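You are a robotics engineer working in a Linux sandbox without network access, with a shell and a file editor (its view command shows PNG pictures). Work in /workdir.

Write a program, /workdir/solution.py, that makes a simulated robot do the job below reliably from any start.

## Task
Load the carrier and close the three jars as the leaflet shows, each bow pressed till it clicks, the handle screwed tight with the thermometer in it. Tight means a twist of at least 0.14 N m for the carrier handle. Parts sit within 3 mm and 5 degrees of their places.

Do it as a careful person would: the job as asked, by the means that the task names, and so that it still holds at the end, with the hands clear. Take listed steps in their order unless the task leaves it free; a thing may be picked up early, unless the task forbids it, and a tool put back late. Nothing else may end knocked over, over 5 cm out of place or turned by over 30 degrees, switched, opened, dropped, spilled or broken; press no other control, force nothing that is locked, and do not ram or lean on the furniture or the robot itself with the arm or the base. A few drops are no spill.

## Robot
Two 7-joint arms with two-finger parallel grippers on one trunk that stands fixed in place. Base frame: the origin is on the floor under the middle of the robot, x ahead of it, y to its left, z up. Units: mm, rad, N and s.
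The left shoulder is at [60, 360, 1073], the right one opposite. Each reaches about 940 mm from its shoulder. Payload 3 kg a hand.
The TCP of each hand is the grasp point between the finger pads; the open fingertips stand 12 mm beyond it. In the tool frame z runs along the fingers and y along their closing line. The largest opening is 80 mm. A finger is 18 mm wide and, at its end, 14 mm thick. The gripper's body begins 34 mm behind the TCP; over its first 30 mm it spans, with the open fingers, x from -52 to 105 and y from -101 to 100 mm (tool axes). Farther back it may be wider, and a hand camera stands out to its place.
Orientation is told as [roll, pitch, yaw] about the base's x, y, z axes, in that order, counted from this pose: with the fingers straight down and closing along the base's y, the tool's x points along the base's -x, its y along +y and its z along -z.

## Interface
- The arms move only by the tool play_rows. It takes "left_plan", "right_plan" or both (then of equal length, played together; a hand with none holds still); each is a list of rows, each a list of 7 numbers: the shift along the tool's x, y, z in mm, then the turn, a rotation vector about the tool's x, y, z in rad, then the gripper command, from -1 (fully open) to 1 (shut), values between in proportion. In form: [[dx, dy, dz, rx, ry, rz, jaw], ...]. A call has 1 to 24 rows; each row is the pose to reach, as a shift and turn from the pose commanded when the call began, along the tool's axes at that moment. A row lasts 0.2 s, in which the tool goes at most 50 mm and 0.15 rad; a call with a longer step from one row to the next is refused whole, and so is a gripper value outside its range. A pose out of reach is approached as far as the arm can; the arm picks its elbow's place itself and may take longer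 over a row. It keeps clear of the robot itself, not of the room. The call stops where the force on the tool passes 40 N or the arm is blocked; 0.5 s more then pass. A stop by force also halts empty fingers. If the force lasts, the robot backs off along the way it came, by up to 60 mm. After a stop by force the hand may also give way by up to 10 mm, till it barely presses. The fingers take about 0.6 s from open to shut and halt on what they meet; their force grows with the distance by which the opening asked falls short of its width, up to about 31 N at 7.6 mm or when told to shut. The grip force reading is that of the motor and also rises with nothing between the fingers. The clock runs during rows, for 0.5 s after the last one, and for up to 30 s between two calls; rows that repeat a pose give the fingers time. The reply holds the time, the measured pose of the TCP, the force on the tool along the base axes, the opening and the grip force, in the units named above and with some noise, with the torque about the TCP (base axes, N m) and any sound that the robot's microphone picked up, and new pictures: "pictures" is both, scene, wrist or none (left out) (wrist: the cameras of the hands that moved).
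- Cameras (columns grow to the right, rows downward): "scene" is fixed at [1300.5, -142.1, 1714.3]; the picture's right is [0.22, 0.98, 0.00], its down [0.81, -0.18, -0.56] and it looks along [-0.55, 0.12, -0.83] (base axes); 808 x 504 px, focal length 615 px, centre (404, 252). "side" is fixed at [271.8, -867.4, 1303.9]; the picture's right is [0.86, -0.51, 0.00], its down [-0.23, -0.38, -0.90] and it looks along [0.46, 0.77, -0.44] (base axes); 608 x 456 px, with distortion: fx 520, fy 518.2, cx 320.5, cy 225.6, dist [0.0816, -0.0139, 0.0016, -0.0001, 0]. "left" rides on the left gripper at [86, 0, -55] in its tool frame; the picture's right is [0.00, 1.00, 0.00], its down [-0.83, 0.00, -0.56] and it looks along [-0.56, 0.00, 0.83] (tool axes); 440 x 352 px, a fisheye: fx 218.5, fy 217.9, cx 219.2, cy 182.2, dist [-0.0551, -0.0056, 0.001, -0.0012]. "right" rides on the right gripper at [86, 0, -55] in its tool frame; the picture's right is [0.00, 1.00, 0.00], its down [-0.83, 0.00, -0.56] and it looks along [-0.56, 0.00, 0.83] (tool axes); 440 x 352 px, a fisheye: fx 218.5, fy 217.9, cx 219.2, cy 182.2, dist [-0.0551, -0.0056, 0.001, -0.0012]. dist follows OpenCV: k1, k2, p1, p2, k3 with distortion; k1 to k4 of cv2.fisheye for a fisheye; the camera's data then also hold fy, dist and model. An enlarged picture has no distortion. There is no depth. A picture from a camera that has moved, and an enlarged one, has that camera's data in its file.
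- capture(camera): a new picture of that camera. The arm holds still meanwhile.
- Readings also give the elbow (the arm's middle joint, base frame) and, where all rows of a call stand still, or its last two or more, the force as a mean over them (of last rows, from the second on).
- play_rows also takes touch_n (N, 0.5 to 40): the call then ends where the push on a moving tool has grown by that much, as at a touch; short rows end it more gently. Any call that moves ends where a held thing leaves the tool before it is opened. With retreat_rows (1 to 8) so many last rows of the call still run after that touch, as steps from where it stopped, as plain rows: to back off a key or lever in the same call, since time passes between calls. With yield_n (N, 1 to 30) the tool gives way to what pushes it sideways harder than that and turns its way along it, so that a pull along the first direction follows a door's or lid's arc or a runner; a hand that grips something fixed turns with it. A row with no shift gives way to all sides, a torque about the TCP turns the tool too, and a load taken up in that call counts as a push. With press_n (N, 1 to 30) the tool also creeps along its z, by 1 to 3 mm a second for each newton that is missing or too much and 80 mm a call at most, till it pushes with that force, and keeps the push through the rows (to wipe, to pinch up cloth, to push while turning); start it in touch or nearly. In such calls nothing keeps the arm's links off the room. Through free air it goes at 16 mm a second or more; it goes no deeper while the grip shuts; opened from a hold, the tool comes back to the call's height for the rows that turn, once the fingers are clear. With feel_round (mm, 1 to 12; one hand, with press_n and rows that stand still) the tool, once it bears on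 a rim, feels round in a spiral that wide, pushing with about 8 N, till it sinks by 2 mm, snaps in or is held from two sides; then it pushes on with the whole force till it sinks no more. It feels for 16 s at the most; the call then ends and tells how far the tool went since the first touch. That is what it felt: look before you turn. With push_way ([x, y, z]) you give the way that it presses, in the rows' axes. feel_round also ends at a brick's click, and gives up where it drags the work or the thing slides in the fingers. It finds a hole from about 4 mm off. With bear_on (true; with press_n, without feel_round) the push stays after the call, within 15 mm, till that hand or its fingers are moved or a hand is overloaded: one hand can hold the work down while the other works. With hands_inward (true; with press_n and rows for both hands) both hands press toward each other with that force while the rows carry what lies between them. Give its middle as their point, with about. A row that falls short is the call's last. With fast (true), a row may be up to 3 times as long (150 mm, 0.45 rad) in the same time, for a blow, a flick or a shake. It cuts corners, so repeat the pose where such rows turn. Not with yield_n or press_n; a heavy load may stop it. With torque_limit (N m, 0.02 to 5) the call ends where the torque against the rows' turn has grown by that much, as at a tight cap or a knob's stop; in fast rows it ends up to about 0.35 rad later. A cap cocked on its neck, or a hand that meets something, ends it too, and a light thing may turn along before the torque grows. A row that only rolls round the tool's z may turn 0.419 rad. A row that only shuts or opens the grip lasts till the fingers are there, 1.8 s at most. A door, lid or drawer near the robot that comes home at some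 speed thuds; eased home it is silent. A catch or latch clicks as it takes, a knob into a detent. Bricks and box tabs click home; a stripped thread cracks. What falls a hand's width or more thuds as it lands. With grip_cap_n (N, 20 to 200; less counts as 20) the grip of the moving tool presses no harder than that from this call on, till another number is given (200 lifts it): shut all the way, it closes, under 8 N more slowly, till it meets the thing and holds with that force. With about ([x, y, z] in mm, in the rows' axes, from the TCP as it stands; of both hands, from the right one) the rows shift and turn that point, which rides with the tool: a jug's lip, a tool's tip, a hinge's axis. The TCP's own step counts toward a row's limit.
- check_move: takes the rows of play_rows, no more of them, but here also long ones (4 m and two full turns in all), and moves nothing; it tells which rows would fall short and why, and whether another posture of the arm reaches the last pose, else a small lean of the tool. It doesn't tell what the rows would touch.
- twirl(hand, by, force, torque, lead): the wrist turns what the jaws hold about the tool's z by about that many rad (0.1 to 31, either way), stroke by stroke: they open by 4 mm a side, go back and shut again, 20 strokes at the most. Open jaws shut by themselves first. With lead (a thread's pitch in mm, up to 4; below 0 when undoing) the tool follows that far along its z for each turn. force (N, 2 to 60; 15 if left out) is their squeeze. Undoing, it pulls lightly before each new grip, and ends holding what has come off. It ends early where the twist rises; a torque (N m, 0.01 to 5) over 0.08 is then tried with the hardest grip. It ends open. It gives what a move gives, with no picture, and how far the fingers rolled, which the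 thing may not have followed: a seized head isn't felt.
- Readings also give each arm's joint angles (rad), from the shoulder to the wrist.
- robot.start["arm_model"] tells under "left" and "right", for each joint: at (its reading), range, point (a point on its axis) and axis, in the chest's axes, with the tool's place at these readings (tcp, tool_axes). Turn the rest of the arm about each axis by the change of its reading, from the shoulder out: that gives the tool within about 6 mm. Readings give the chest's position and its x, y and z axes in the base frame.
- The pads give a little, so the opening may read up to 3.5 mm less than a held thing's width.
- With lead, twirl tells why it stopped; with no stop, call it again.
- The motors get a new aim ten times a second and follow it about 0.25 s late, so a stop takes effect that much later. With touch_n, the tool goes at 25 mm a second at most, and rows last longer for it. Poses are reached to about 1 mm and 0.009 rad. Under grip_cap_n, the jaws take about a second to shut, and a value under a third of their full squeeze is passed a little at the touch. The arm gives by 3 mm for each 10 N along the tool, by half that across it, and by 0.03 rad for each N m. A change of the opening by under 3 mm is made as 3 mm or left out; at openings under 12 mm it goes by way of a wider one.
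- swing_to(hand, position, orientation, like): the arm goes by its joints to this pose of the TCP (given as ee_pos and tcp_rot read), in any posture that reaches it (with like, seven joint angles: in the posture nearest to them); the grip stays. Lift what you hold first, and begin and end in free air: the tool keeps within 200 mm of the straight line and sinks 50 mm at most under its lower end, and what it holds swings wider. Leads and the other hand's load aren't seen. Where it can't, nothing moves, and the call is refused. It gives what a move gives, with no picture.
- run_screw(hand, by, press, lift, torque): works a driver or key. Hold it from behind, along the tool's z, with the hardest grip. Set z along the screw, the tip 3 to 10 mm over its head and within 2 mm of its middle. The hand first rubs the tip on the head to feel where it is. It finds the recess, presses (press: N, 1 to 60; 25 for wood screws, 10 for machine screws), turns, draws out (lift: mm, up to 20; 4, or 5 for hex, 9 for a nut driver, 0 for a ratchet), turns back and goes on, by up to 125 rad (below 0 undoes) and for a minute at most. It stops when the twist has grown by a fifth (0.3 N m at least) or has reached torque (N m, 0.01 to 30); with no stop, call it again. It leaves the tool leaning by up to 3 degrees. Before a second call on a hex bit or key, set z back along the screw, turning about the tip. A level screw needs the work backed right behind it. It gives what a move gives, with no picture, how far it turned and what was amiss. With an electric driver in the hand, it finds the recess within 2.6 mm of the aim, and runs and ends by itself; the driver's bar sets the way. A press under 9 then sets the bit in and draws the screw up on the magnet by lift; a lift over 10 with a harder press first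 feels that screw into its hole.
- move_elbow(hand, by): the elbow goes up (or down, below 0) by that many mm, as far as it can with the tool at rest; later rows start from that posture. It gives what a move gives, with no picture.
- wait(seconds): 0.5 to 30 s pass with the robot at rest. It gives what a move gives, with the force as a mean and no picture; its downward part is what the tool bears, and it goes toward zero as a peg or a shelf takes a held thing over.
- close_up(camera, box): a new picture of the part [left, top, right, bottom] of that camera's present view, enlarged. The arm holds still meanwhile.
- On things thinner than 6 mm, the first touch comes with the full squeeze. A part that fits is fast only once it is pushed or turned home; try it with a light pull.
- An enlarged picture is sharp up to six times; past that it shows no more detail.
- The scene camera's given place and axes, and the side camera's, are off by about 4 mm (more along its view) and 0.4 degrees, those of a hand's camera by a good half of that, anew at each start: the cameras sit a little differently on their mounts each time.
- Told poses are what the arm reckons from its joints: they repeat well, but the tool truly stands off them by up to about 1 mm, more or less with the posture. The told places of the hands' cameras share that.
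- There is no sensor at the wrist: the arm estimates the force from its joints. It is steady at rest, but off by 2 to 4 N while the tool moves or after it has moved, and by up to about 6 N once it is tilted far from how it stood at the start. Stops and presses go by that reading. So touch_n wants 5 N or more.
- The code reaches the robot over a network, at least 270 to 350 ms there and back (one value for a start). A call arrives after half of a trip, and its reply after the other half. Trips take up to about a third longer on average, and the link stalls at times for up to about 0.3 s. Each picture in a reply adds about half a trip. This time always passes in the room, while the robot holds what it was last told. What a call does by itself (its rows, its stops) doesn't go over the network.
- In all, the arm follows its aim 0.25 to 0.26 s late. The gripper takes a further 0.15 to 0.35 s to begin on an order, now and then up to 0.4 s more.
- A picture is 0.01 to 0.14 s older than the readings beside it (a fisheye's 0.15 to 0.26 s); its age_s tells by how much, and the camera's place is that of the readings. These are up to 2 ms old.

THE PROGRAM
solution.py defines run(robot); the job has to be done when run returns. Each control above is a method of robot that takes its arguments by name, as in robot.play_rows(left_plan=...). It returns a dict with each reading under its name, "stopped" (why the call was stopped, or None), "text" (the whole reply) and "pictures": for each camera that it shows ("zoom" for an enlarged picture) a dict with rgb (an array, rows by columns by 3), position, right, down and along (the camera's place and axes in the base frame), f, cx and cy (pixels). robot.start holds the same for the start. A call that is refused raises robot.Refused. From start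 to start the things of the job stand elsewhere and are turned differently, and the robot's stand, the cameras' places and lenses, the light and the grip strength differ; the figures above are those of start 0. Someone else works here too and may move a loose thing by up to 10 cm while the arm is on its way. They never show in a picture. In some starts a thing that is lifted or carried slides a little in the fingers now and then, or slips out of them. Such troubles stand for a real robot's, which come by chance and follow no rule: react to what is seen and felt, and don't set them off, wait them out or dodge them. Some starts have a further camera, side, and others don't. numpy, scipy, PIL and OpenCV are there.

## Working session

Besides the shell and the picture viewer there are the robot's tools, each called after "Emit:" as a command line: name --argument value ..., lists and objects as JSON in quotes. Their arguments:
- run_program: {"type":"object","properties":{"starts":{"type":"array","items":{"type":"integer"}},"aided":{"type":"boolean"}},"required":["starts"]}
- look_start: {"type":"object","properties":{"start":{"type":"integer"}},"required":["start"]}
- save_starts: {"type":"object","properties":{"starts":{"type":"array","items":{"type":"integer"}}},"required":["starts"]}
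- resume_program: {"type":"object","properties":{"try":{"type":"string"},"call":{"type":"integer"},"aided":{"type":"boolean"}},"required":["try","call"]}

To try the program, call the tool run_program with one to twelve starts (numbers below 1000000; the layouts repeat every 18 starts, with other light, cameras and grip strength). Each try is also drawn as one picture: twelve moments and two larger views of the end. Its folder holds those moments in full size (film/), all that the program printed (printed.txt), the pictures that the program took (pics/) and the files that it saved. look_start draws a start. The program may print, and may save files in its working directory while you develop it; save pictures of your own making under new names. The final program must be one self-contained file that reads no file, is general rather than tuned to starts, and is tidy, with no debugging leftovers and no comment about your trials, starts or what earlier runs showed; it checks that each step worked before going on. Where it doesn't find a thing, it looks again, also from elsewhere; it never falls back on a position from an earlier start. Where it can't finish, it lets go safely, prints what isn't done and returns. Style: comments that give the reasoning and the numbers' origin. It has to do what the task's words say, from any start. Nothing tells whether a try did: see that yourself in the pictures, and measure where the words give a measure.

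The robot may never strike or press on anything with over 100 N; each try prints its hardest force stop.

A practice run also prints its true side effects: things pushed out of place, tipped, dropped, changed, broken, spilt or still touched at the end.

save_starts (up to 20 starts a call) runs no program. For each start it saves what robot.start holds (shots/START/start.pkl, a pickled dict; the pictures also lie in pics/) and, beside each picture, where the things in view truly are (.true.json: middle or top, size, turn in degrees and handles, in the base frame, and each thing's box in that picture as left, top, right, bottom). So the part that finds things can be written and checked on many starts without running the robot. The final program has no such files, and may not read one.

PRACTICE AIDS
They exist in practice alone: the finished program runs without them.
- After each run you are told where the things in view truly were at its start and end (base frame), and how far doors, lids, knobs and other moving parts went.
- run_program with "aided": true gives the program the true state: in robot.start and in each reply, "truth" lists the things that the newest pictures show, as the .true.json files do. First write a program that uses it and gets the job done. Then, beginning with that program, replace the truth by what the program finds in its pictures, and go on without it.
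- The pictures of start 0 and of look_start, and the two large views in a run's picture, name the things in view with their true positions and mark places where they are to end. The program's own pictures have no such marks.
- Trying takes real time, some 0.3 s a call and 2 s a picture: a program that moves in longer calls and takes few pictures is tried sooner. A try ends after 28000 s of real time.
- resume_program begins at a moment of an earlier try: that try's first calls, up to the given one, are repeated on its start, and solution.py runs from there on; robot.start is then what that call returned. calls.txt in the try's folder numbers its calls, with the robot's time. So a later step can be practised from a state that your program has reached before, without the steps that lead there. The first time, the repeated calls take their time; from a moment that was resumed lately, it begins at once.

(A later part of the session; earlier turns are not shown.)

```bash
cd /workdir && cat src/p1_geom.py src/p2_shapes.py
```

```text
import itertools
from dataclasses import dataclass, field
from functools import lru_cache

import cv2
import numpy as np
from scipy.spatial import cKDTree
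from scipy.spatial.transform import Rotation

# ---------------------------------------------------------------- geometry

DEG = np.pi / 180
EX, EY, UP = np.eye(3)


def turn(vector):
    """The rotation matrix of a rotation vector."""
    return Rotation.from_rotvec(vector).as_matrix()


def turn_of(matrix):
    """The rotation vector of a rotation matrix."""
    return Rotation.from_matrix(matrix).as_rotvec()


def unit(v):
    return v / np.maximum(np.linalg.norm(v, axis=-1, keepdims=True), 1e-9)


def wrap(angle, period=2 * np.pi):
    return (angle + period / 2) % period - period / 2


def heading(v):
    return np.arctan2(v[1], v[0])


def level(angle):
    """The level unit vector with this heading."""
    return np.array([np.cos(angle), np.sin(angle), 0.0])


def apart(a, b):
    """The level distance between two points."""
    return float(np.hypot(a[0] - b[0], a[1] - b[1]))


def grid(*ticks):
    """All combinations of the ticks, one to a row."""
    return np.stack(np.meshgrid(*ticks, indexing="ij"), -1).reshape(-1, len(ticks))


def angle_between(R, S):
    """The angle of the turn from one orientation to another."""
    return np.arccos(np.clip(((R * S).sum() - 1) / 2, -1, 1))


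def from_stretch(points, a, b):
    """The level distances of the points from the stretch a-b."""
    way, offsets = (b - a)[:2], points[:, :2] - a[:2]
    share = np.clip(offsets @ way / max(way @ way, 1e-9), 0, 1)
    return np.linalg.norm(offsets - share[:, None] * way, axis=1)


def shortest_turn(a, b):
    """The smallest rotation vector that takes direction a to direction b."""
    axis = np.cross(a, b)
    return unit(axis) * np.arctan2(np.linalg.norm(axis), a @ b)


class Pose:
    """A place and an orientation (columns: the axes); a @ b chains them."""

    def __init__(self, p=(0, 0, 0), R=np.eye(3)):
        self.p, self.R = np.array(p, float), np.array(R, float)

    def __matmul__(self, other):
        return Pose(self.p + self.R @ other.p, self.R @ other.R)

    def __call__(self, points):
        return np.asarray(points, float) @ self.R.T + self.p

    def inv(self):
        return Pose(-self.R.T @ self.p, self.R.T)

    def local(self, points):
        return (np.asarray(points, float) - self.p) @ self.R

    def moved(self, shift):
        return Pose(self.p + shift, self.R)

    def raised(self, height):
        return self.moved(height * UP)

    def turned(self, vector, about):
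        R = turn(vector)
        return Pose(about + R @ (self.p - about), R @ self.R)


class Box:
    """A box by its middle, its size and its axes."""

    def __init__(self, middle, size, R=np.eye(3)):
        self.pose, self.half = Pose(middle, R), np.array(size, float) / 2

    def cross(self, pose, points, ways, margin):
        """For rays point + t way: the t at which each enters and leaves the solid, grown by the margin."""
        frame = pose @ self.pose
        d = ways @ frame.R
        return self.span(frame.local(points), np.where(np.abs(d) < 1e-4, 1e-4, d), margin)

    def span(self, a, d, margin):
        half = np.maximum(self.half + margin, 0.01)
        t0, t1 = (-half - a) / d, (half - a) / d
        return np.minimum(t0, t1).max(1), np.maximum(t0, t1).min(1)

    def skin(self, step):
        """Points on the surface, at most `step` apart."""
        points = grid(*[np.linspace(-1, 1, int(np.ceil(2 * h / step)) + 1) for h in self.half])
        return self.pose(points[np.abs(points).max(1) == 1] * self.half)


class Cylinder(Box):
    """A cylinder along z, from z0 to z1."""

    def __init__(self, radius, z0, z1, at=(0, 0)):
        super().__init__((at[0], at[1], (z0 + z1) / 2), (2 * radius, 2 * radius, z1 - z0))

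    def span(self, a, d, margin):
        radius, _, half = np.maximum(self.half + margin, 0.01).T
        dd, ad = (d[:, :2] ** 2).sum(1), (a[:, :2] * d[:, :2]).sum(1)
        gap = ad ** 2 - dd * ((a[:, :2] ** 2).sum(1) - radius ** 2)
        root = np.sqrt(np.maximum(gap, 0))
        t0, t1 = (-half - a[:, 2]) / d[:, 2], (half - a[:, 2]) / d[:, 2]
        enter = np.maximum((-ad - root) / dd, np.minimum(t0, t1))
        return np.where(gap > 0, enter, np.inf), np.minimum((root - ad) / dd, np.maximum(t0, t1))

    def skin(self, step):
        radius, _, half = self.half
        rows = np.linspace(-half, half, int(np.ceil(2 * half / step)) + 1)
        return self.pose(np.vstack([circle(radius, z, step=step)[0] for z in rows]))


def hidden(points, eye, screens, margin):
    """Which of the points lie behind one of the (pose, solid) pairs, each grown by the margin."""
    hit = np.zeros(len(points), bool)
    for pose, solid in screens:
        enter, leave = solid.cross(pose, points, eye - points, margin)
        hit |= np.maximum(enter, 0) < np.minimum(leave, 1)
    return hit


def circle(radius, z, at=(0, 0), step=2.0):
    """Points and tangents along a circle about z."""
    a = np.linspace(0, 2 * np.pi, max(12, int(2 * np.pi * radius / step)), endpoint=False)
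    c, s = np.cos(a), np.sin(a)
    return np.stack([at[0] + radius * c, at[1] + radius * s, z + 0 * a], 1), np.stack([-s, c, 0 * a], 1)


def line(a, b, step=2.0):
    """Points and tangents along a straight edge."""
    a, b = np.array(a, float), np.array(b, float)
    n = max(1, round(np.linalg.norm(b - a) / step))
    return a + (b - a) * (np.arange(n)[:, None] + 0.5) / n, np.tile(unit(b - a), (n, 1))


# ---------------------------------------------------------------- the parts
# All sizes (mm) are measured in enlarged pictures. A part's frame is that of its place in the
# finished job: z points up and the origin is the point that it rests on.

TABLE = 740.5
WORK_X, WORK_Y = (500, 1010), (-700, 700)       # the part of the table that the arms reach


@dataclass(eq=False)
class Shape:
    name: str
    count: int                                  # how many of them there are
    symmetry: int                               # it looks the same at so many turns about z; 24 stands for round
    solids: list                                # what a hand must keep clear of
    edges: list = field(default_factory=list)   # what shows in a picture wherever it is seen from
    walls: list = field(default_factory=list)   # (radius, z0, z1) of round walls that show two flanks
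    opaque: list = None                         # what hides its edges; the solids, unless it is glass or hollow

    def __post_init__(self):
        if self.opaque is None:
            self.opaque = self.solids
        self.spins = [Pose(R=R) for R in round_turns(self.symmetry, np.eye(3))]
        self.skins = [solid.skin(6) for solid in self.solids]
        self.skin = np.vstack(self.skins)
        self.middle = (self.skin.min(0) + self.skin.max(0)) / 2
        self.radius = np.linalg.norm(self.skin - self.middle, axis=1).max()


def round_turns(count, *rests, period=360):
    return [turn(UP * period * DEG * k / count) @ R for R in rests for k in range(count)]


def rectangle(x0, x1, y, z, step):
    corners = [(x0, -y, z), (x1, -y, z), (x1, y, z), (x0, y, z)]
    return [line(corners[i - 1], corners[i], step) for i in range(4)]


def bow_shape():
    """A strip 12 wide and 1.2 thick: feet with hooks, legs, shoulders, and a hump in the middle."""
    half = [(31.33, -24.3), (29.56, -22.6), (30.78, -20.4), (30.74, -0.96), (28.35, 1.18),
            (11.06, 0), (7.58, 2.85), (7.57, 11.84), (5.15, 14.35)]
    path = np.array([(x, 0, z) for x, z in half] + [(-x, 0, z) for x, z in half[::-1]])
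    strip, edges = [], [line(end - 6 * EY, end + 6 * EY, 1.5) for end in path[[0, -1]]]
    for a, b in zip(path, path[1:]):
        along = unit(b - a)
        out = np.cross(along, EY)
        strip.append(Box((a + b) / 2, (np.linalg.norm(b - a), 12, 1.2), np.column_stack([along, EY, out])))
        edges += [line(a + shift, b + shift, 1.5) for shift in grid([-6, 6], [-0.6, 0.6]) @ (EY, out)]
    return Shape("bow", 3, 2, [Box((0, 0, -11.4), (64, 12, 26.4)), Box((0, 0, 8), (16.4, 12, 14))], edges, opaque=strip)


CUPS = [56 * level(a * DEG) for a in (90, 210, 330)]
PLATE = 92
CARRIER = Shape(
    "carrier", 1, 3,
    [Cylinder(PLATE, 0, 5), Cylinder(12, 5, 13), Cylinder(4, 13, 23)] + [Cylinder(32.5, 5, 20, c) for c in CUPS],
    [circle(PLATE, 5, step=3), circle(12, 13)] + [circle(r, 20, c, 4) for c in CUPS for r in (30.5, 32.5)])
JAR = Shape(
    "jar", 3, 24, [Cylinder(29, 0, 67), Cylinder(22, 67, 76)],
    [circle(19.45, 73, step=1), circle(26, 60), circle(29.2, 67, step=4)], [(26, 20, 60)],
    [Cylinder(26, 3, 60), Cylinder(22.7, 60, 63), Cylinder(19.4, 60, 73)])
RING = Shape(
    "ring", 3, 24, [Cylinder(29, 0, 3)], [circle(r, z) for r in (23.05, 29) for z in (0, 3)],
    opaque=[Box(R @ (26, 0, 1.5), (5.6, 10, 3), R) for R in round_turns(16, np.eye(3))])
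LID = Shape(
    "lid", 3, 24, [Cylinder(28.7, 0, 13)],
    [circle(28.7, 6.1), circle(27, 12.2), circle(16.5, 12), circle(19.6, 12), circle(23.2, 6, step=4),
     circle(28.7, 0, step=4)], opaque=[])
BOW = bow_shape()
HANDLE = Shape(
    "handle", 1, 24, [Cylinder(12, 0, 12), Cylinder(8, 12, 104), Cylinder(15.6, 105, 129)],
    [circle(12, 0), circle(12, 12), circle(15.6, 105.5), circle(15.6, 128), circle(5.3, 130)],
    [(12, 0, 12), (7.8, 12, 104), (15.6, 106, 128)])
THERMOMETER = Shape(
    "thermometer", 1, 24, [Cylinder(2.7, 2, 70), Cylinder(21, 71.5, 82)],
    [circle(21, 72), circle(21, 82), line((-1, 0, 0), (1, 0, 0))], [(2.7, 4, 70), (21, 72, 82)])
BOARD = Shape(
    "board", 1, 1, [Box((0, 0, 4), (220, 280, 8)), Cylinder(12, 8, 50, (60, 60)), Cylinder(3.5, 8, 21, (60, -60))]
    + [Box((x, 0, 12.5), (6, 260, 9)) for x in (-73, -37)],
    rectangle(-110, 110, 140, 8, 6) + rectangle(-76, -70, 130, 17, 12) + rectangle(-40, -34, 130, 17, 12)
    + [circle(12, 50, (60, 60))])
# An A3 sheet that leans back by 27 degrees, with 30 mm to spare at each side; x points away from the reader.
LEAFLET = Shape("leaflet", 1, 1, [Box(turn(EY * 27 * DEG) @ (30, 0, 149), (60, 480, 298), turn(EY * 27 * DEG))])

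# Colours as ranges of log(red / green), log(blue / green) and log(green), each less the table's.
# Wet fruit can glare white, so its range takes in steel.
COLOURS = {
    "table": ((-0.08, -0.08, -9), (0.05, 0.06, 9)),
    "fruit": ((0.14, -9, -0.9), (9, 0.2, 9)),
    "rubber": ((0.6, -9, -9), (9, 0.1, 9)),
    "glass": ((0.02, 0.02, 0.1), (0.3, 0.3, 9)),
    "steel": ((0.04, -0.04, -9), (0.36, 0.3, 9)),
    "black": ((0.05, 0.03, -9), (0.4, 0.4, -0.12)),
    "wood": ((0.26, -0.35, -9), (0.6, -0.03, 9)),
}


@dataclass
class Lying:
    """How a loose part may lie, for the search."""
    marks: list         # (colour, point of the part)
    height: float       # of the first mark over the table
    turns: list
    loose: tuple        # how far a pose of the search may be off, as for refine
    match: float        # the least share of its outline that has to show
    step: float = 3.0


def on_side(rise):
    """Lying with its y up and its top end raised by so many degrees."""
    return turn(EX * (90 - rise) * DEG)


def ring_of(colour, radius, z):
    return [(colour, radius * level(a) + z * UP) for a in np.arange(5) * 0.4 * np.pi]


# The parts that are easiest to tell come first; what they cover is left out of the later searches.
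LYING = {
    CARRIER: Lying([("steel", (0, 0, 5))] + ring_of("steel", 70, 5), 5, round_turns(24, np.eye(3), period=120),
                   (5, 5, 3, 0, 0, 5), 0.6),
    BOARD: Lying([("wood", (0, 0, 8)), ("wood", (-95, 90, 8)), ("wood", (-95, -90, 8))], 8, round_turns(120, np.eye(3)),
                 (5, 5, 0, 0, 0, 3), 0.6, 6.0),
    RING: Lying(ring_of("rubber", 26, 3), 16, [np.eye(3)], (5, 5, 8, 0, 0, 0), 0.8),
    JAR: Lying([("fruit", (0, 0, 73))] + ring_of("fruit", 14, 73), 73, [np.eye(3)], (5, 5, 3, 0, 0, 0), 0.55),
    HANDLE: Lying([("black", (0, 0, 117))] + [("steel", (0, 0, z)) for z in (90, 50, 8)], 19,
                  round_turns(120, on_side(2)), (5, 5, 5, 4, 4, 0), 0.5),
    LID: Lying([("glass", (0, 0, 9))] + ring_of("glass", 22, 9), 9, [np.eye(3)], (5, 5, 3, 0, 0, 0), 0.45),
    BOW: Lying([("steel", p) for p in ((0, 6, 14.3), (30.8, 6, -18), (-30.8, 6, -18), (20, 6, 0.6), (-20, 6, 0.6))], 12,
               round_turns(60, on_side(0)), (5, 3, 5, 0, 5, 0), 0.48),
    THERMOMETER: Lying([("steel", (0, 0, z)) for z in (50, 77, 30, 8)], 19,
                       round_turns(72, on_side(0), on_side(15)), (5, 5, 5, 6, 6, 0), 0.5),
}
```

```bash
cd /workdir && cat src/p3_vision.py
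```

```text
# ---------------------------------------------------------------- pictures


class View:
    """An enlarged picture (a plain pinhole one), with its edges."""

    BINS = 12

    def __init__(self, picture, camera):
        self.camera = camera
        self.f, self.centre = picture["f"], np.array([picture["cx"], picture["cy"]]) - 0.5
        self.rgb = cv2.GaussianBlur(picture["rgb"].astype(np.float32), (0, 0), 1.0)
        self.size = np.array(self.rgb.shape[1::-1])
        # The root evens out the contrast of edges in shadow and in light. The gradient is kept with
        # its angle doubled, so that dark on light counts like light on dark, in any colour.
        tone = np.sqrt(self.rgb + 8)
        gx, gy = (cv2.Sobel(tone, cv2.CV_32F, *way, scale=1 / 8) for way in ((1, 0), (0, 1)))
        self.gradient = np.dstack([(gx * gx - gy * gy).sum(2), (2 * gx * gy).sum(2)])
        # Most pixels show no edge: their gradient is the grain of this camera.
        self.grain = max(np.sqrt(np.median(np.linalg.norm(self.gradient, axis=2))), 0.012)
        self.responses, self.masks = {}, {}

    def project(self, points):
        v = self.camera.local(points)
        return self.centre + self.f * v[..., :2] / np.maximum(v[..., 2:], 1)

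    def inside(self, pixels, border=3):
        return ((pixels > border) & (pixels < self.size - 1 - border)).all(-1)

    def normals(self, points, tangents):
        n = unit(self.project(points + 0.1 * tangents) - self.project(points))
        return np.stack([-n[..., 1], n[..., 0]], -1)

    def scale(self, point):
        """Pixels to the millimetre at that point."""
        return self.f / max(self.camera.local(point)[2], 1)

    def lookup(self, image, pixels, *more):
        u, v = np.moveaxis(np.clip(np.rint(pixels), 0, self.size - 1).astype(int), -1, 0)
        return image[(v, u, *more)]

    def mask(self, colour):
        """Where the picture shows this colour. The table top, the greenest large area in view, is
        the reference, which takes out the camera's cast and exposure."""
        if not self.masks:
            log = np.log(self.rgb + 4)
            tint = np.dstack([log[..., 0] - log[..., 1], log[..., 2] - log[..., 1], log[..., 1]])
            greyness = 2 * tint[..., 0] + tint[..., 1]
            tint -= np.median(tint[greyness < np.percentile(greyness, 5) + 0.12], axis=0)
            for name, (low, high) in COLOURS.items():
                self.masks[name] = cv2.inRange(tint, low, high)
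        return self.masks[colour]

    def cover(self, outlines):
        """A mask of the convex hulls of these sets of points."""
        mask = np.zeros(self.rgb.shape[:2], np.uint8)
        for points in outlines:
            pixels = np.clip(self.project(points), -5000, 5000).astype(np.int32)
            cv2.fillConvexPoly(mask, cv2.convexHull(pixels), 1)
        return cv2.dilate(mask, np.ones((5, 5), np.uint8))

    def response(self, slack):
        """For each direction of edge: how clearly (0 to 1) one lies within `slack` pixels."""
        slack = max(1, round(slack))
        if slack not in self.responses:
            soft = self.gradient / (np.linalg.norm(self.gradient, axis=2, keepdims=True) + (4 * self.grain) ** 2)
            disc = cv2.getStructuringElement(cv2.MORPH_ELLIPSE, (2 * slack + 1,) * 2)
            maps = [np.maximum(soft @ np.float32(level(2 * np.pi * k / self.BINS)[:2]), 0) ** 4
                    for k in range(self.BINS)]
            self.responses[slack] = np.dstack([cv2.GaussianBlur(cv2.dilate(m, disc), (0, 0), slack / 2) for m in maps])
        return self.responses[slack]

    def edges_near(self, pixels, normals, width):
        """Along each normal, the way in pixels to the nearest clear edge that runs across it (or nan)."""
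        steps = np.arange(-np.ceil(width) - 1, np.ceil(width) + 1.1, 0.5)
        at = (pixels[:, None] + steps[:, None] * normals[:, None]).astype(np.float32)
        g = cv2.remap(self.gradient, at, None, cv2.INTER_CUBIC)
        nx, ny = normals.T[:, :, None]
        along = g[..., 0] * (nx * nx - ny * ny) + g[..., 1] * 2 * nx * ny
        e = np.sqrt(np.maximum(along, 0)) / self.grain
        a, b, c = e[:, :-2], e[:, 1:-1], e[:, 2:]
        peak = (b >= a) & (b > c) & (b > 2.5) & (along > 0.75 * np.linalg.norm(g, axis=2))[:, 1:-1]
        # A faint edge gives way to a strong one beside it, a far one to a near one.
        merit = peak * np.sqrt(b) * np.exp(-(steps[1:-1] / width) ** 2)
        i, k = np.arange(len(e)), merit.argmax(1)
        a, b, c = a[i, k], b[i, k], c[i, k]
        offset = steps[k + 1] + 0.25 * (c - a) / np.maximum(2 * b - a - c, 1e-6)
        return np.where(merit[i, k] > 0, offset, np.nan)


def outline(view, shape, pose, screens=()):
    """The points and tangents (base frame) of the shape's edges that the camera can see, given the
    (pose, solid) pairs that may screen it."""
    eye = pose.local(view.camera.p)
    parts = list(shape.edges)
    for radius, z0, z1 in shape.walls:
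        half = np.arccos(min(1.0, radius / max(np.hypot(eye[0], eye[1]), 1e-6)))
        for side in (-half, half):
            foot = radius * level(heading(eye) + side)
            parts.append(line(foot + z0 * UP, foot + z1 * UP))
    points, tangents = (np.vstack(x) for x in zip(*parts))
    seen = ~hidden(points, eye, [(Pose(), s) for s in shape.opaque], -0.25)
    points, tangents = pose(points[seen]), tangents[seen] @ pose.R.T
    seen = ~hidden(points, view.camera.p, screens, 1.0)
    return points[seen], tangents[seen]


def rough_scores(view, shape, R, places, slack, screens=(), most=90):
    """How well the shape, turned by R, meets edges within `slack` mm at each of the places."""
    middle = places.mean(0)
    points, tangents = outline(view, shape, Pose(middle, R), screens)
    if len(points) < 8:
        return np.zeros(len(places))
    some = np.linspace(0, len(points) - 1, min(most, len(points))).astype(int)
    points, normals = points[some], view.normals(points[some], tangents[some])
    bins = np.rint(np.arctan2(normals[:, 1], normals[:, 0]) / np.pi * view.BINS).astype(int) % view.BINS
    pixels = view.project(points + (places - middle)[:, None])
    shown = view.inside(pixels)
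    found = view.lookup(view.response(slack * view.scale(middle)), pixels, bins) * shown
    return found.sum(1) / np.maximum(shown.sum(1), 0.8 * len(points))


@dataclass
class Fit:
    pose: Pose
    match: float = 0.0      # share of the visible outline that lies on edges of the picture
    count: int = 0          # points of the outline in view


def refine(view, shape, guess, loose, pivot, start, slack, screens=()):
    """Fit the outline to the picture's edges by Gauss-Newton steps with Tukey's weights. `loose` tells
    how far the guess may be off: along (mm) and about (degrees) its own three axes, at its point `pivot`."""
    pose, axes, scale = start, guess.R, view.scale(guess(shape.middle))
    prior = 1 / (np.maximum(loose, 1e-3) * np.repeat([1, DEG], 3)) ** 2
    finest = max(1.5, 0.45 * scale)
    for width in np.geomspace(max(slack * scale, finest), finest, 5).tolist() + [finest]:
        points, tangents = outline(view, shape, pose, screens)
        shown = view.inside(view.project(points))
        if shown.sum() < 10:
            return Fit(pose)
        points, normals = points[shown], view.normals(points[shown], tangents[shown])
        offsets = view.edges_near(view.project(points), normals, width)
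        good = np.isfinite(offsets)
        v = view.camera.local(points[good])
        n = normals[good]
        pull = np.column_stack([n, -(n * v[:, :2]).sum(1) / v[:, 2]]) * view.f / v[:, 2:] @ view.camera.R.T
        J = np.hstack([pull @ axes, np.cross(points[good] - pose(pivot), pull) @ axes])
        off = np.concatenate([(pose(pivot) - guess(pivot)) @ axes, turn_of(pose.R @ guess.R.T) @ axes])
        step = np.zeros(6)
        for _ in range(3):
            # Neighbouring points err alike, so each counts as if it were good to a millimetre only.
            w = np.maximum(1 - ((offsets[good] - J @ step) / (1.5 * width)) ** 2, 0) ** 2 / max(scale, 2) ** 2
            step = np.linalg.solve(J.T * w @ J + np.diag(prior), J.T * w @ offsets[good] - prior * off)
        pose = pose.turned(axes @ step[3:], pose(pivot)).moved(axes @ step[:3])
    return Fit(pose, float((np.abs(offsets[good] - J @ step) < 0.7 * finest).sum() / len(points)), len(points))


def track(view, shape, guess, loose, pivot, screens):
    """Find the shape near the guess: first on grids that reach twice `loose` and get finer, which
    keeps the fit from locking on a neighbouring edge, then by refine."""
    lever = np.abs(np.vstack([points for points, _ in shape.edges]) - pivot).max() * DEG
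    unit_mm = np.repeat([1, lever], 3)
    reach, best = 2 * np.array(loose, float) * unit_mm, guess
    while True:
        step = max(1.0, reach[:3].max() / 6, reach[3:].max() / 3.5)
        counts = (reach / step + 0.4).astype(int)
        ticks = [np.arange(-n, n + 1) * step / k for n, k in zip(counts, unit_mm)]
        shifts, tries = grid(*ticks[:3]) @ guess.R.T, []
        for angles in grid(*ticks[3:]):
            R = best.R @ turn(angles * DEG)
            places = best(pivot) - R @ pivot + shifts
            scores = rough_scores(view, shape, R, places, 0.6 * step, screens)
            tries.append((scores.max(), Pose(places[scores.argmax()], R)))
        best = max(tries, key=lambda t: t[0])[1]
        if step == 1.0:
            return refine(view, shape, guess, loose, pivot, best, 1.2, screens)
        reach = np.minimum(reach, [1.7 * step] * 3 + [step] * 3)


def search(view, shape, lying, taken):
    """All fits of the shape, lying anywhere in a wide picture, whose colours are right.
    `taken` masks the parts of the picture that known things account for."""
    step = lying.step
    near = np.ones((2 * round(step * 0.8) + 1,) * 2, np.uint8)
    masks = {colour: cv2.dilate(view.mask(colour), near) for colour, _ in lying.marks}

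    def with_colour(pivots, colour, offset):
        pixels = view.project(pivots + offset)
        return pivots[view.inside(pixels) & (view.lookup(masks[colour], pixels) > 0)]

    # The shape turns about its first mark. Flanks and slants depend on the line of sight, so the
    # places are tried in tiles of 120 mm.
    colour, pivot = lying.marks[0]
    pivots = with_colour(grid(np.arange(*WORK_X, step), np.arange(*WORK_Y, step), [TABLE + lying.height]), colour, 0)
    pivots = pivots[view.lookup(taken, view.project(pivots)) == 0]
    tiles = (pivots[:, :2] // 120) @ (1, 100)
    tries = []
    for tile in np.unique(tiles):
        for R in lying.turns:
            some = pivots[tiles == tile]
            for colour, point in lying.marks[1:]:
                some = with_colour(some, colour, R @ np.subtract(point, pivot))
            if len(some):
                places = some - R @ pivot
                scores = rough_scores(view, shape, R, places, 0.7 * step)
                tries += [(scores[i], Pose(places[i], R)) for i in np.argsort(-scores)[:60] if scores[i] > 0.45]
    tried, fits = [], []
    for _, pose in sorted(tries, key=lambda t: -t[0]):
        if len(tried) < 10 and all(apart(pose(shape.middle), other) > 3 * step for other in tried):
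            tried.append(pose(shape.middle))
            fits.append(refine(view, shape, pose, lying.loose, shape.middle, pose, step))
    return fits
```

```bash
cd /workdir && cat src/p4_world.py dev/log.py
```

```text
# ---------------------------------------------------------------- what is known of the table


class Trouble(Exception):
    """A step didn't go as it should."""


class Thing:
    """A part. Its pose is kept relative to what bears it: a hand, another part, or (None) the table."""

    def __init__(self, shape, pose):
        self.shape, self.base, self.offset = shape, None, pose

    def put(self, pose, base):
        self.base, self.offset = base, base.pose.inv() @ pose if base else pose

    @property
    def pose(self):
        return self.base.pose @ self.offset if self.base else self.offset

    @property
    def middle(self):
        return self.pose(self.shape.middle)

    @property
    def skin(self):
        return self.pose(self.shape.skin)


class World:
    def __init__(self):
        self.things = []
        self.top = None         # the outline of the table top
        self.mirages = []       # (shape, place) where a wide picture showed what a close one didn't
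        self.fallen = []        # things that have left a hand and are still to be looked for

    def all(self, shape):
        return [thing for thing in self.things if thing.shape is shape]

    def lacks(self, shape):
        return len(self.all(shape)) < shape.count

    def screens(self, but):
        return [(thing.pose, solid) for thing in self.things if thing is not but for solid in thing.shape.solids]

    def room(self, points, margins, skip=(), floor=0.0):
        """How far the points can sink before one meets a thing, or the height `floor` over the table.
        Each point keeps its margin sideways. Below 0, they have to rise by that much."""
        room = points[:, 2].min() - TABLE - floor
        for thing in self.things:
            near = np.hypot(*(points - thing.middle)[:, :2].T) < thing.shape.radius + 1.5 * margins
            if thing not in skip and near.any():
                for solid in thing.shape.solids:
                    enter, leave = solid.cross(thing.pose, points[near], -UP[None], margins[near, None])
                    room = np.min(enter + margins[near], where=enter < leave, initial=room)
        return room

    def rest(self, thing):
        """Put the thing down on what lies under it, if it seems to hover or sink in by a few mm only."""
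        room = self.room(thing.skin, np.ones(len(thing.skin)), [thing])
        if abs(room) < 4:
            thing.put(thing.pose.raised(-room), thing.base)

    def inland(self, places):
        """How far each place lies inside the edge of the table."""
        return np.array([cv2.pointPolygonTest(self.top, (x, y), True) for x, y in places[:, :2].tolist()])

    def find_furniture(self, views):
        """The table top by its colour, and the leaflet by where it hides the far part of that."""
        xs, ys = np.arange(400.0, 1090, 5), np.arange(-800.0, 801, 10)
        points = grid(ys, xs, [TABLE])[:, (1, 0, 2)]
        seen, green = np.zeros((2, len(points)), bool)
        for view in views:
            pixels = view.project(points)
            seen |= view.inside(pixels)
            green |= view.inside(pixels) & (view.lookup(view.mask("table"), pixels) > 0)
        seen, green = seen.reshape(len(ys), -1), green.reshape(len(ys), -1)
        green = cv2.morphologyEx(green.astype(np.uint8), cv2.MORPH_OPEN, np.ones((2, 3), np.uint8)) > 0
        self.top = cv2.convexHull(points[green.ravel(), :2].astype(np.float32))
        # Where the green ends early, it ends at the sheet's foot or at one of its sides. The foot
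        # is the line through most of those ends.
        ends = np.array([(xs[row][-1], y) for y, row, shown in zip(ys, green, seen[:, -1])
                         if shown and row.any() and not row[-4:].any()]).reshape(-1, 2)
        lines = [(np.abs((ends - end) @ level(a)[:2]) < 5, a) for end in ends for a in np.arange(-40, 41) * DEG]
        on_foot, angle = max(lines, key=lambda line: line[0].sum(), default=(np.zeros(0), 0))
        if on_foot.sum() >= 15 and not self.all(LEAFLET):
            foot = ends[on_foot]
            self.things.append(Thing(LEAFLET, Pose((*(foot[0] + foot[-1]) / 2, TABLE), turn(angle * UP))))

    def find_parts(self, views, shapes):
        """Search wide pictures for those of these parts that are missing."""
        for shape in filter(self.lacks, shapes):
            known = [thing.pose(skin) for thing in self.things if thing.shape is not BOARD for skin in thing.shape.skins]
            fits = [fit for view in views for fit in search(view, shape, LYING[shape], view.cover(known))]
            for fit in sorted(fits, key=lambda fit: -fit.match):
                thing = Thing(shape, fit.pose)
                known_already = any(apart(thing.middle, other.middle) < 30 for other in self.all(shape))
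                refuted = sum(s is shape and apart(thing.middle, p) < 10 for s, p in self.mirages) >= 2
                if fit.match >= LYING[shape].match and self.lacks(shape) and not known_already and not refuted:
                    self.things.append(thing)


# ======== development log
import json, pickle, time as _time, traceback
_LOG = open("log.txt", "w"); _N = [0, 0]; _LINK = [None]
def log(*a): print(*a, file=_LOG, flush=True)
def _r(v, n=1): return np.round(np.asarray(v, float), n).tolist()
_call = Link.call
def _logged_call(self, name, **kw):
    _LINK[0] = self
    r = _call(self, name, **kw); _N[0] += 1
    if name != "close_up":
        h = kw.get("hand") or ("left" if "left_plan" in kw else "right"); plan = kw.get(h + "_plan")
        extra = [l for l in r["text"].split("\n") if not l.startswith(("left_", "right_", "time", "chest", "left joints", "right joints", "stopped", "truth"))]
        log(f"    c{_N[0]} t={r['time']:.0f} {h[0]} {name if not plan else len(plan)} {({k: v for k, v in kw.items() if 'plan' not in k}) or ''} p={_r(r[h + '_ee_pos'])} r={_r(np.array(r[h + '_tcp_rot']) / DEG, 0)} F={_r(r[h + '_wrist_force'])} Tz={r[h + '_torque'][2]} w={r[h + '_gripper_width']}", ("STOP " + r["stopped"][:110]) if r["stopped"] else "", " | ".join(extra)[:200])
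    return r
Link.call = _logged_call
_vinit = View.__init__
def _view_init(self, picture, camera):
    _vinit(self, picture, camera); _N[1] += 1; self.n = _N[1]; self.raw = picture["rgb"]
    cv2.imwrite(f"v{self.n:03d}.png", picture["rgb"][:, :, ::-1])
    json.dump(dict(f=picture["f"], cx=picture["cx"], cy=picture["cy"], position=camera.p.tolist(), right=camera.R[:, 0].tolist(), down=camera.R[:, 1].tolist(), along=camera.R[:, 2].tolist()), open(f"v{self.n:03d}.json", "w"))
View.__init__ = _view_init
_track = track
def track(view, shape, guess, loose, pivot, screens):
    t0 = _time.process_time(); fit = _track(view, shape, guess, loose, pivot, screens)
    log(f"  v{view.n:03d} {shape.name} loose={_r(loose)} m={fit.match:.2f}/{fit.count} at={_r(fit.pose(shape.middle))} d={_r(fit.pose(shape.middle) - guess(shape.middle))} rot={_r(turn_of(fit.pose.R @ guess.R.T) / DEG)} {_time.process_time() - t0:.1f}s")
    flat = lambda P: (P.p, P.R)
    pickle.dump(dict(shape=shape.name, guess=flat(guess), loose=loose, pivot=pivot, fit=flat(fit.pose), match=fit.match, stage=_STAGE[:], screens=[(flat(p), type(s).__name__, flat(s.pose), s.half) for p, s in screens]), open(f"v{view.n:03d}.pkl", "ab"))
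    return fit
_STAGE = []
def _say(a):
    if isinstance(a, Arm): return a.name
    if isinstance(a, Thing): return f"{a.shape.name}@{_r(a.middle, 0)}"
    if isinstance(a, (Seat,)): return a.shape.name
    if isinstance(a, Shape): return a.name
    if isinstance(a, list): return ",".join(_say(x) for x in a)
    return ""
def _wrap(cls, name, after=None):
    f = getattr(cls, name)
    def g(self, *a, **k):
        log(f"{name} " + " ".join(_say(x) for x in a)); _STAGE.append(name)
        try: r = f(self, *a, **k)
        except Trouble as t:
            if not getattr(t, "told", 0): log(f"TROUBLE in {name} after c{_N[0]}: {t}"); t.told = 1
            raise
        finally: _STAGE.pop()
        if after: after(self, r, *a)
        return r
    setattr(cls, name, g)
for _n in "explore lose recover make_room put_aside hand_over put_on insert press_bow screw check stand_down sight_held".split(): _wrap(Job, _n)
_wrap(Job, "calibrate", lambda s, r, arm: log("  lens", _r(arm.lens.p), _r(turn_of(arm.lens.R) / DEG, 2)))
_wrap(Job, "pick", lambda s, arm, *a: arm and log(f"  GOT {_say(arm.load)} {arm.name} role={arm.grasp.role} spot={_r(arm.grasp.spot)} lean={lean_of(arm.pose) / DEG:.0f} w={arm.reading('gripper_width')} in tool {_r(arm.load.offset(arm.grasp.spot))}"))
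_wrap(Job, "fetch_carrier", lambda s, r: log("  lane", s.lane and _r(s.lane, 0)))
_wrap(World, "find_parts", lambda s, r, *a: log("  things", " ".join(_say(t) for t in s.things if not t.base)))
_run = run
def run(robot):
    try: _run(robot)
    except Exception:
        log(traceback.format_exc()); print(traceback.format_exc()[-600:])
    log("END", _N)
```

```bash
cd /workdir && sed -n 370,445p runs/018_start10/log.txt | cut -c1-260
```

```text
    c289 t=540 l 1  p=[589.0, 455.6, 854.9] r=[0.0, 0.0, 91.0] F=[0.8, -2.7, 1.2] Tz=-0.01 w=79.6  
  v071 bow loose=[4.0, 0.5, 4.0, 0.0, 4.0, 0.0] m=0.83/288 at=[588.6, 464.3, 745.6] d=[-0.4, 2.9, -0.9] rot=[0.0, -0.0, -1.1] 0.2s
    c291 t=542 l 1  p=[588.1, 457.6, 840.4] r=[0.0, 0.0, 89.0] F=[1.1, -2.0, 0.1] Tz=-0.03 w=79.6  
    c292 t=546 l 8 {'touch_n': 8} p=[588.7, 458.5, 765.9] r=[0.0, 0.0, 89.0] F=[1.2, -2.9, 0.5] Tz=0.13 w=79.6  
    c293 t=547 l 4 {'touch_n': 8} p=[588.1, 458.2, 753.6] r=[0.0, 0.0, 89.0] F=[1.6, -2.6, -0.3] Tz=0.04 w=79.6  
  v072 bow loose=[2.0, 0.5, 2.0, 0.0, 2.0, 0.0] m=0.90/289 at=[588.5, 465.1, 745.3] d=[-0.2, 0.8, -0.4] rot=[0.0, -0.0, 0.1] 0.1s
    c295 t=550 l 1  p=[588.2, 458.2, 753.8] r=[0.0, 0.0, 89.0] F=[1.5, -2.6, -0.2] Tz=0.04 w=62.8  
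  GOT bow@[588.0, 465.0, 745.0] left role=1 spot=[0.0, 0.0, -11.0] lean=0 w=62.8 in tool [-0.7, 0.0, 8.5]
hand_over left
    c296 t=555 l 20  p=[593.3, 332.2, 876.7] r=[0.0, -20.0, 8.0] F=[1.3, -1.9, -0.5] Tz=0.22 w=62.8  
    c297 t=559 l 17  p=[599.6, 180.0, 876.6] r=[-0.0, -45.0, -90.0] F=[2.5, -3.6, 0.2] Tz=-0.09 w=62.8  
    c298 t=564 r 16  p=[600.5, 111.6, 932.6] r=[1.0, -45.0, 90.0] F=[-0.1, -1.7, -2.7] Tz=0.08 w=32.1  
sight_held right bow@[600.0, 169.0, 875.0]
  v073 bow loose=[1.5, 3.0, 3.0, 2.5, 1.5, 1.5] m=0.89/206 at=[602.0, 170.9, 877.3] d=[2.2, 1.5, 2.0] rot=[-0.0, 0.5, 0.4] 2.4s
    c300 t=568 r 1  p=[603.5, 138.7, 908.7] r=[2.0, -45.0, 89.0] F=[-1.4, -2.0, -2.9] Tz=0.02 w=32.1  
    c301 t=570 r 1  p=[602.3, 139.5, 908.6] r=[2.0, -45.0, 89.0] F=[-0.3, -2.0, -3.3] Tz=0.06 w=32.1  
    c302 t=571 r 1  p=[603.3, 138.9, 908.8] r=[1.0, -45.0, 89.0] F=[-1.3, -3.4, -1.6] Tz=0.0 w=32.1  
    c303 t=572 r 1  p=[603.0, 139.3, 909.1] r=[1.0, -45.0, 89.0] F=[-1.8, -1.7, -2.2] Tz=-0.02 w=32.1  
    c304 t=574 r 7 {'touch_n': 8} p=[602.5, 156.6, 891.9] r=[2.0, -45.0, 89.0] F=[-1.4, -1.6, -2.2] Tz=-0.03 w=32.1  
    c305 t=576 r 1  p=[601.8, 156.5, 891.2] r=[2.0, -45.0, 90.0] F=[-2.7, -1.9, -2.8] Tz=0.1 w=15.1  
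    c306 t=577 l 1  p=[599.4, 180.0, 876.5] r=[-0.0, -45.0, -90.0] F=[4.0, -1.7, -0.2] Tz=-0.07 w=79.8  
    c307 t=578 l 2  p=[599.9, 222.3, 919.1] r=[-0.0, -45.0, -90.0] F=[1.8, -3.5, -0.8] Tz=0.11 w=79.8  
    c308 t=581 l 8  p=[400.4, 450.1, 1000.1] r=[0.0, 0.0, -90.0] F=[3.1, -5.2, -2.0] Tz=0.0 w=79.8  
put_on right bow
    c309 t=584 r 9  p=[737.8, 23.6, 890.1] r=[0.0, -0.0, 75.0] F=[-1.5, -0.3, -1.4] Tz=0.03 w=15.1  
  v074 carrier loose=[3.0, 3.0, 0.7, 0.0, 0.0, 2.0] m=0.90/268 at=[683.8, 9.7, 752.2] d=[0.1, -0.2, 0.1] rot=[-0.0, -0.0, -0.1] 0.1s
sight_held right bow@[738.0, 24.0, 870.0]
  v075 bow loose=[0.5, 2.0, 2.0, 2.5, 1.5, 1.5] m=0.85/150 at=[738.9, 24.3, 870.2] d=[0.9, -0.0, 0.2] rot=[-0.0, -0.5, -0.3] 1.0s
    c312 t=587 r 1  p=[737.8, 23.9, 889.6] r=[1.0, -0.0, 75.0] F=[-1.4, -1.2, -0.4] Tz=-0.02 w=15.1  
    c313 t=588 r 2 {'touch_n': 8} p=[737.2, 22.9, 876.6] r=[1.0, -0.0, 75.0] F=[-0.7, 1.0, -1.0] Tz=0.04 w=15.1  
    c314 t=589 r 1  p=[737.2, 23.0, 872.8] r=[1.0, -0.0, 75.0] F=[-0.1, -1.2, -0.1] Tz=0.01 w=15.1  
    c315 t=590 r 1  p=[737.2, 23.1, 872.8] r=[1.0, -0.0, 75.0] F=[-0.1, -1.3, 0.0] Tz=0.0 w=15.1  
    c316 t=591 r 1  p=[736.8, 23.9, 872.8] r=[1.0, -0.0, 76.0] F=[0.4, -0.8, -0.2] Tz=0.0 w=15.1  
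    c317 t=592 r 1  p=[736.8, 23.9, 872.7] r=[1.0, -0.0, 76.0] F=[0.4, -0.8, -0.2] Tz=0.01 w=15.1  
press_bow right 
    c318 t=596 r 15 {'touch_n': 6} p=[737.3, 23.5, 845.0] r=[1.0, -0.0, 75.0] F=[-0.4, 1.2, -0.3] Tz=0.11 w=15.1  
    c319 t=597 r 1  p=[737.4, 23.7, 844.8] r=[1.0, -0.0, 75.0] F=[-1.4, 0.7, 2.6] Tz=0.09 w=15.1  
    c320 t=598 r 1  p=[737.8, 23.9, 844.8] r=[1.0, -0.0, 75.0] F=[-0.7, 0.0, 3.8] Tz=0.11 w=15.1  
    c321 t=599 r 1  p=[737.7, 23.9, 844.7] r=[1.0, -0.0, 75.0] F=[0.3, 0.1, 5.2] Tz=0.1 w=15.1  
    c322 t=600 r 1  p=[737.7, 24.0, 844.6] r=[1.0, -0.0, 75.0] F=[-0.7, -0.5, 8.6] Tz=0.1 w=15.1  
    c323 t=602 r 1  p=[737.7, 24.0, 844.6] r=[1.0, -0.0, 75.0] F=[-1.0, -0.6, 10.3] Tz=0.1 w=15.1  
    c324 t=602 r 1  p=[737.9, 24.2, 844.5] r=[1.0, -0.0, 75.0] F=[-1.6, -1.4, 13.2] Tz=0.09 w=15.1  
    c325 t=604 r 1  p=[738.2, 24.5, 844.5] r=[1.0, -0.0, 75.0] F=[-1.8, -1.5, 15.3] Tz=0.11 w=15.1  
    c326 t=604 r 1  p=[738.5, 24.6, 844.2] r=[1.0, -0.0, 75.0] F=[-2.8, -2.6, 18.4] Tz=0.08 w=15.1  
TROUBLE in press_bow after c326: the right arm fell short
recover 
    c327 t=606 r 2  p=[736.9, 23.0, 867.1] r=[1.0, -0.0, 75.0] F=[0.6, -0.2, -1.9] Tz=0.02 w=15.1  
put_on right bow
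    c328 t=607 r 3  p=[737.8, 23.6, 889.4] r=[1.0, -0.0, 75.0] F=[0.3, 0.2, -1.5] Tz=-0.11 w=15.1  
  v076 carrier loose=[3.0, 3.0, 0.7, 0.0, 0.0, 2.0] m=0.91/266 at=[684.1, 9.7, 752.1] d=[0.3, -0.0, -0.1] rot=[0.0, -0.0, -0.0] 0.1s
sight_held right bow@[739.0, 24.0, 870.0]
  v077 bow loose=[0.5, 2.0, 2.0, 2.5, 1.5, 1.5] m=0.89/152 at=[738.9, 24.3, 869.4] d=[0.1, -0.0, -0.1] rot=[-0.1, 0.5, 0.4] 1.0s
    c331 t=610 r 1  p=[737.8, 23.6, 889.2] r=[0.0, -0.0, 75.0] F=[-0.2, 0.1, -0.7] Tz=-0.09 w=15.1  
    c332 t=612 r 2 {'touch_n': 8} p=[737.4, 23.8, 877.0] r=[0.0, -0.0, 75.0] F=[0.1, -0.5, 0.1] Tz=0.03 w=15.1  
    c333 t=613 r 1  p=[737.3, 24.1, 872.9] r=[0.0, -0.0, 75.0] F=[-1.4, 0.1, 0.7] Tz=0.06 w=15.1  
    c334 t=614 r 1  p=[737.2, 24.1, 873.0] r=[0.0, -0.0, 75.0] F=[-1.5, 0.0, 0.7] Tz=0.05 w=15.1  
    c335 t=615 r 1  p=[736.5, 22.7, 873.3] r=[0.0, -0.0, 75.0] F=[-1.2, -0.8, -0.6] Tz=-0.05 w=15.1  
    c336 t=616 r 1  p=[737.3, 22.8, 873.0] r=[0.0, -0.0, 75.0] F=[0.7, -1.0, -0.8] Tz=0.02 w=15.1  
press_bow right 
    c337 t=620 r 15 {'touch_n': 6} p=[737.1, 23.7, 844.6] r=[0.0, -0.0, 75.0] F=[0.0, -0.3, -0.4] Tz=0.02 w=15.1  
    c338 t=621 r 1  p=[737.3, 23.9, 844.5] r=[0.0, -0.0, 75.0] F=[-0.4, -0.5, 2.1] Tz=0.02 w=15.1  
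    c339 t=622 r 1  p=[737.5, 23.9, 844.5] r=[0.0, -0.0, 75.0] F=[-1.1, -0.9, 4.0] Tz=0.02 w=15.1  
    c340 t=623 r 1  p=[737.3, 23.8, 844.5] r=[0.0, -0.0, 75.0] F=[0.5, 0.1, 5.2] Tz=0.01 w=15.1  
    c341 t=624 r 1  p=[737.7, 24.4, 844.3] r=[0.0, -0.0, 75.0] F=[-1.5, -0.9, 8.7] Tz=-0.03 w=15.1  
    c342 t=625 r 1  p=[737.6, 24.4, 844.3] r=[0.0, -0.0, 75.0] F=[-0.8, -0.7, 10.1] Tz=-0.03 w=15.1  
    c343 t=626 r 1  p=[737.7, 24.5, 844.2] r=[0.0, -0.0, 75.0] F=[-1.5, -1.2, 13.2] Tz=-0.03 w=15.1  
    c344 t=627 r 1  p=[737.9, 24.3, 844.2] r=[0.0, -1.0, 75.0] F=[-2.1, -0.3, 14.7] Tz=-0.03 w=15.1  
    c345 t=628 r 1  p=[738.1, 24.5, 844.1] r=[0.0, -1.0, 75.0] F=[-2.9, -1.6, 18.0] Tz=-0.03 w=15.1  
    c346 t=629 r 1  p=[738.1, 24.7, 844.2] r=[0.0, -1.0, 75.0] F=[-3.1, -2.0, 19.4] Tz=-0.03 w=15.1  
TROUBLE in press_bow after c346: the right arm fell short
recover 
    c347 t=630 r 2  p=[737.6, 23.1, 865.5] r=[0.0, -0.0, 75.0] F=[-1.3, -0.8, 0.6] Tz=0.03 w=15.1  
TROUBLE in recover after c347: the right arm fell short
recover 
    c348 t=631 r 1  p=[737.4, 23.5, 878.1] r=[1.0, -0.0, 75.0] F=[-1.0, -0.3, -0.6] Tz=0.0 w=15.1  
put_on right bow
```

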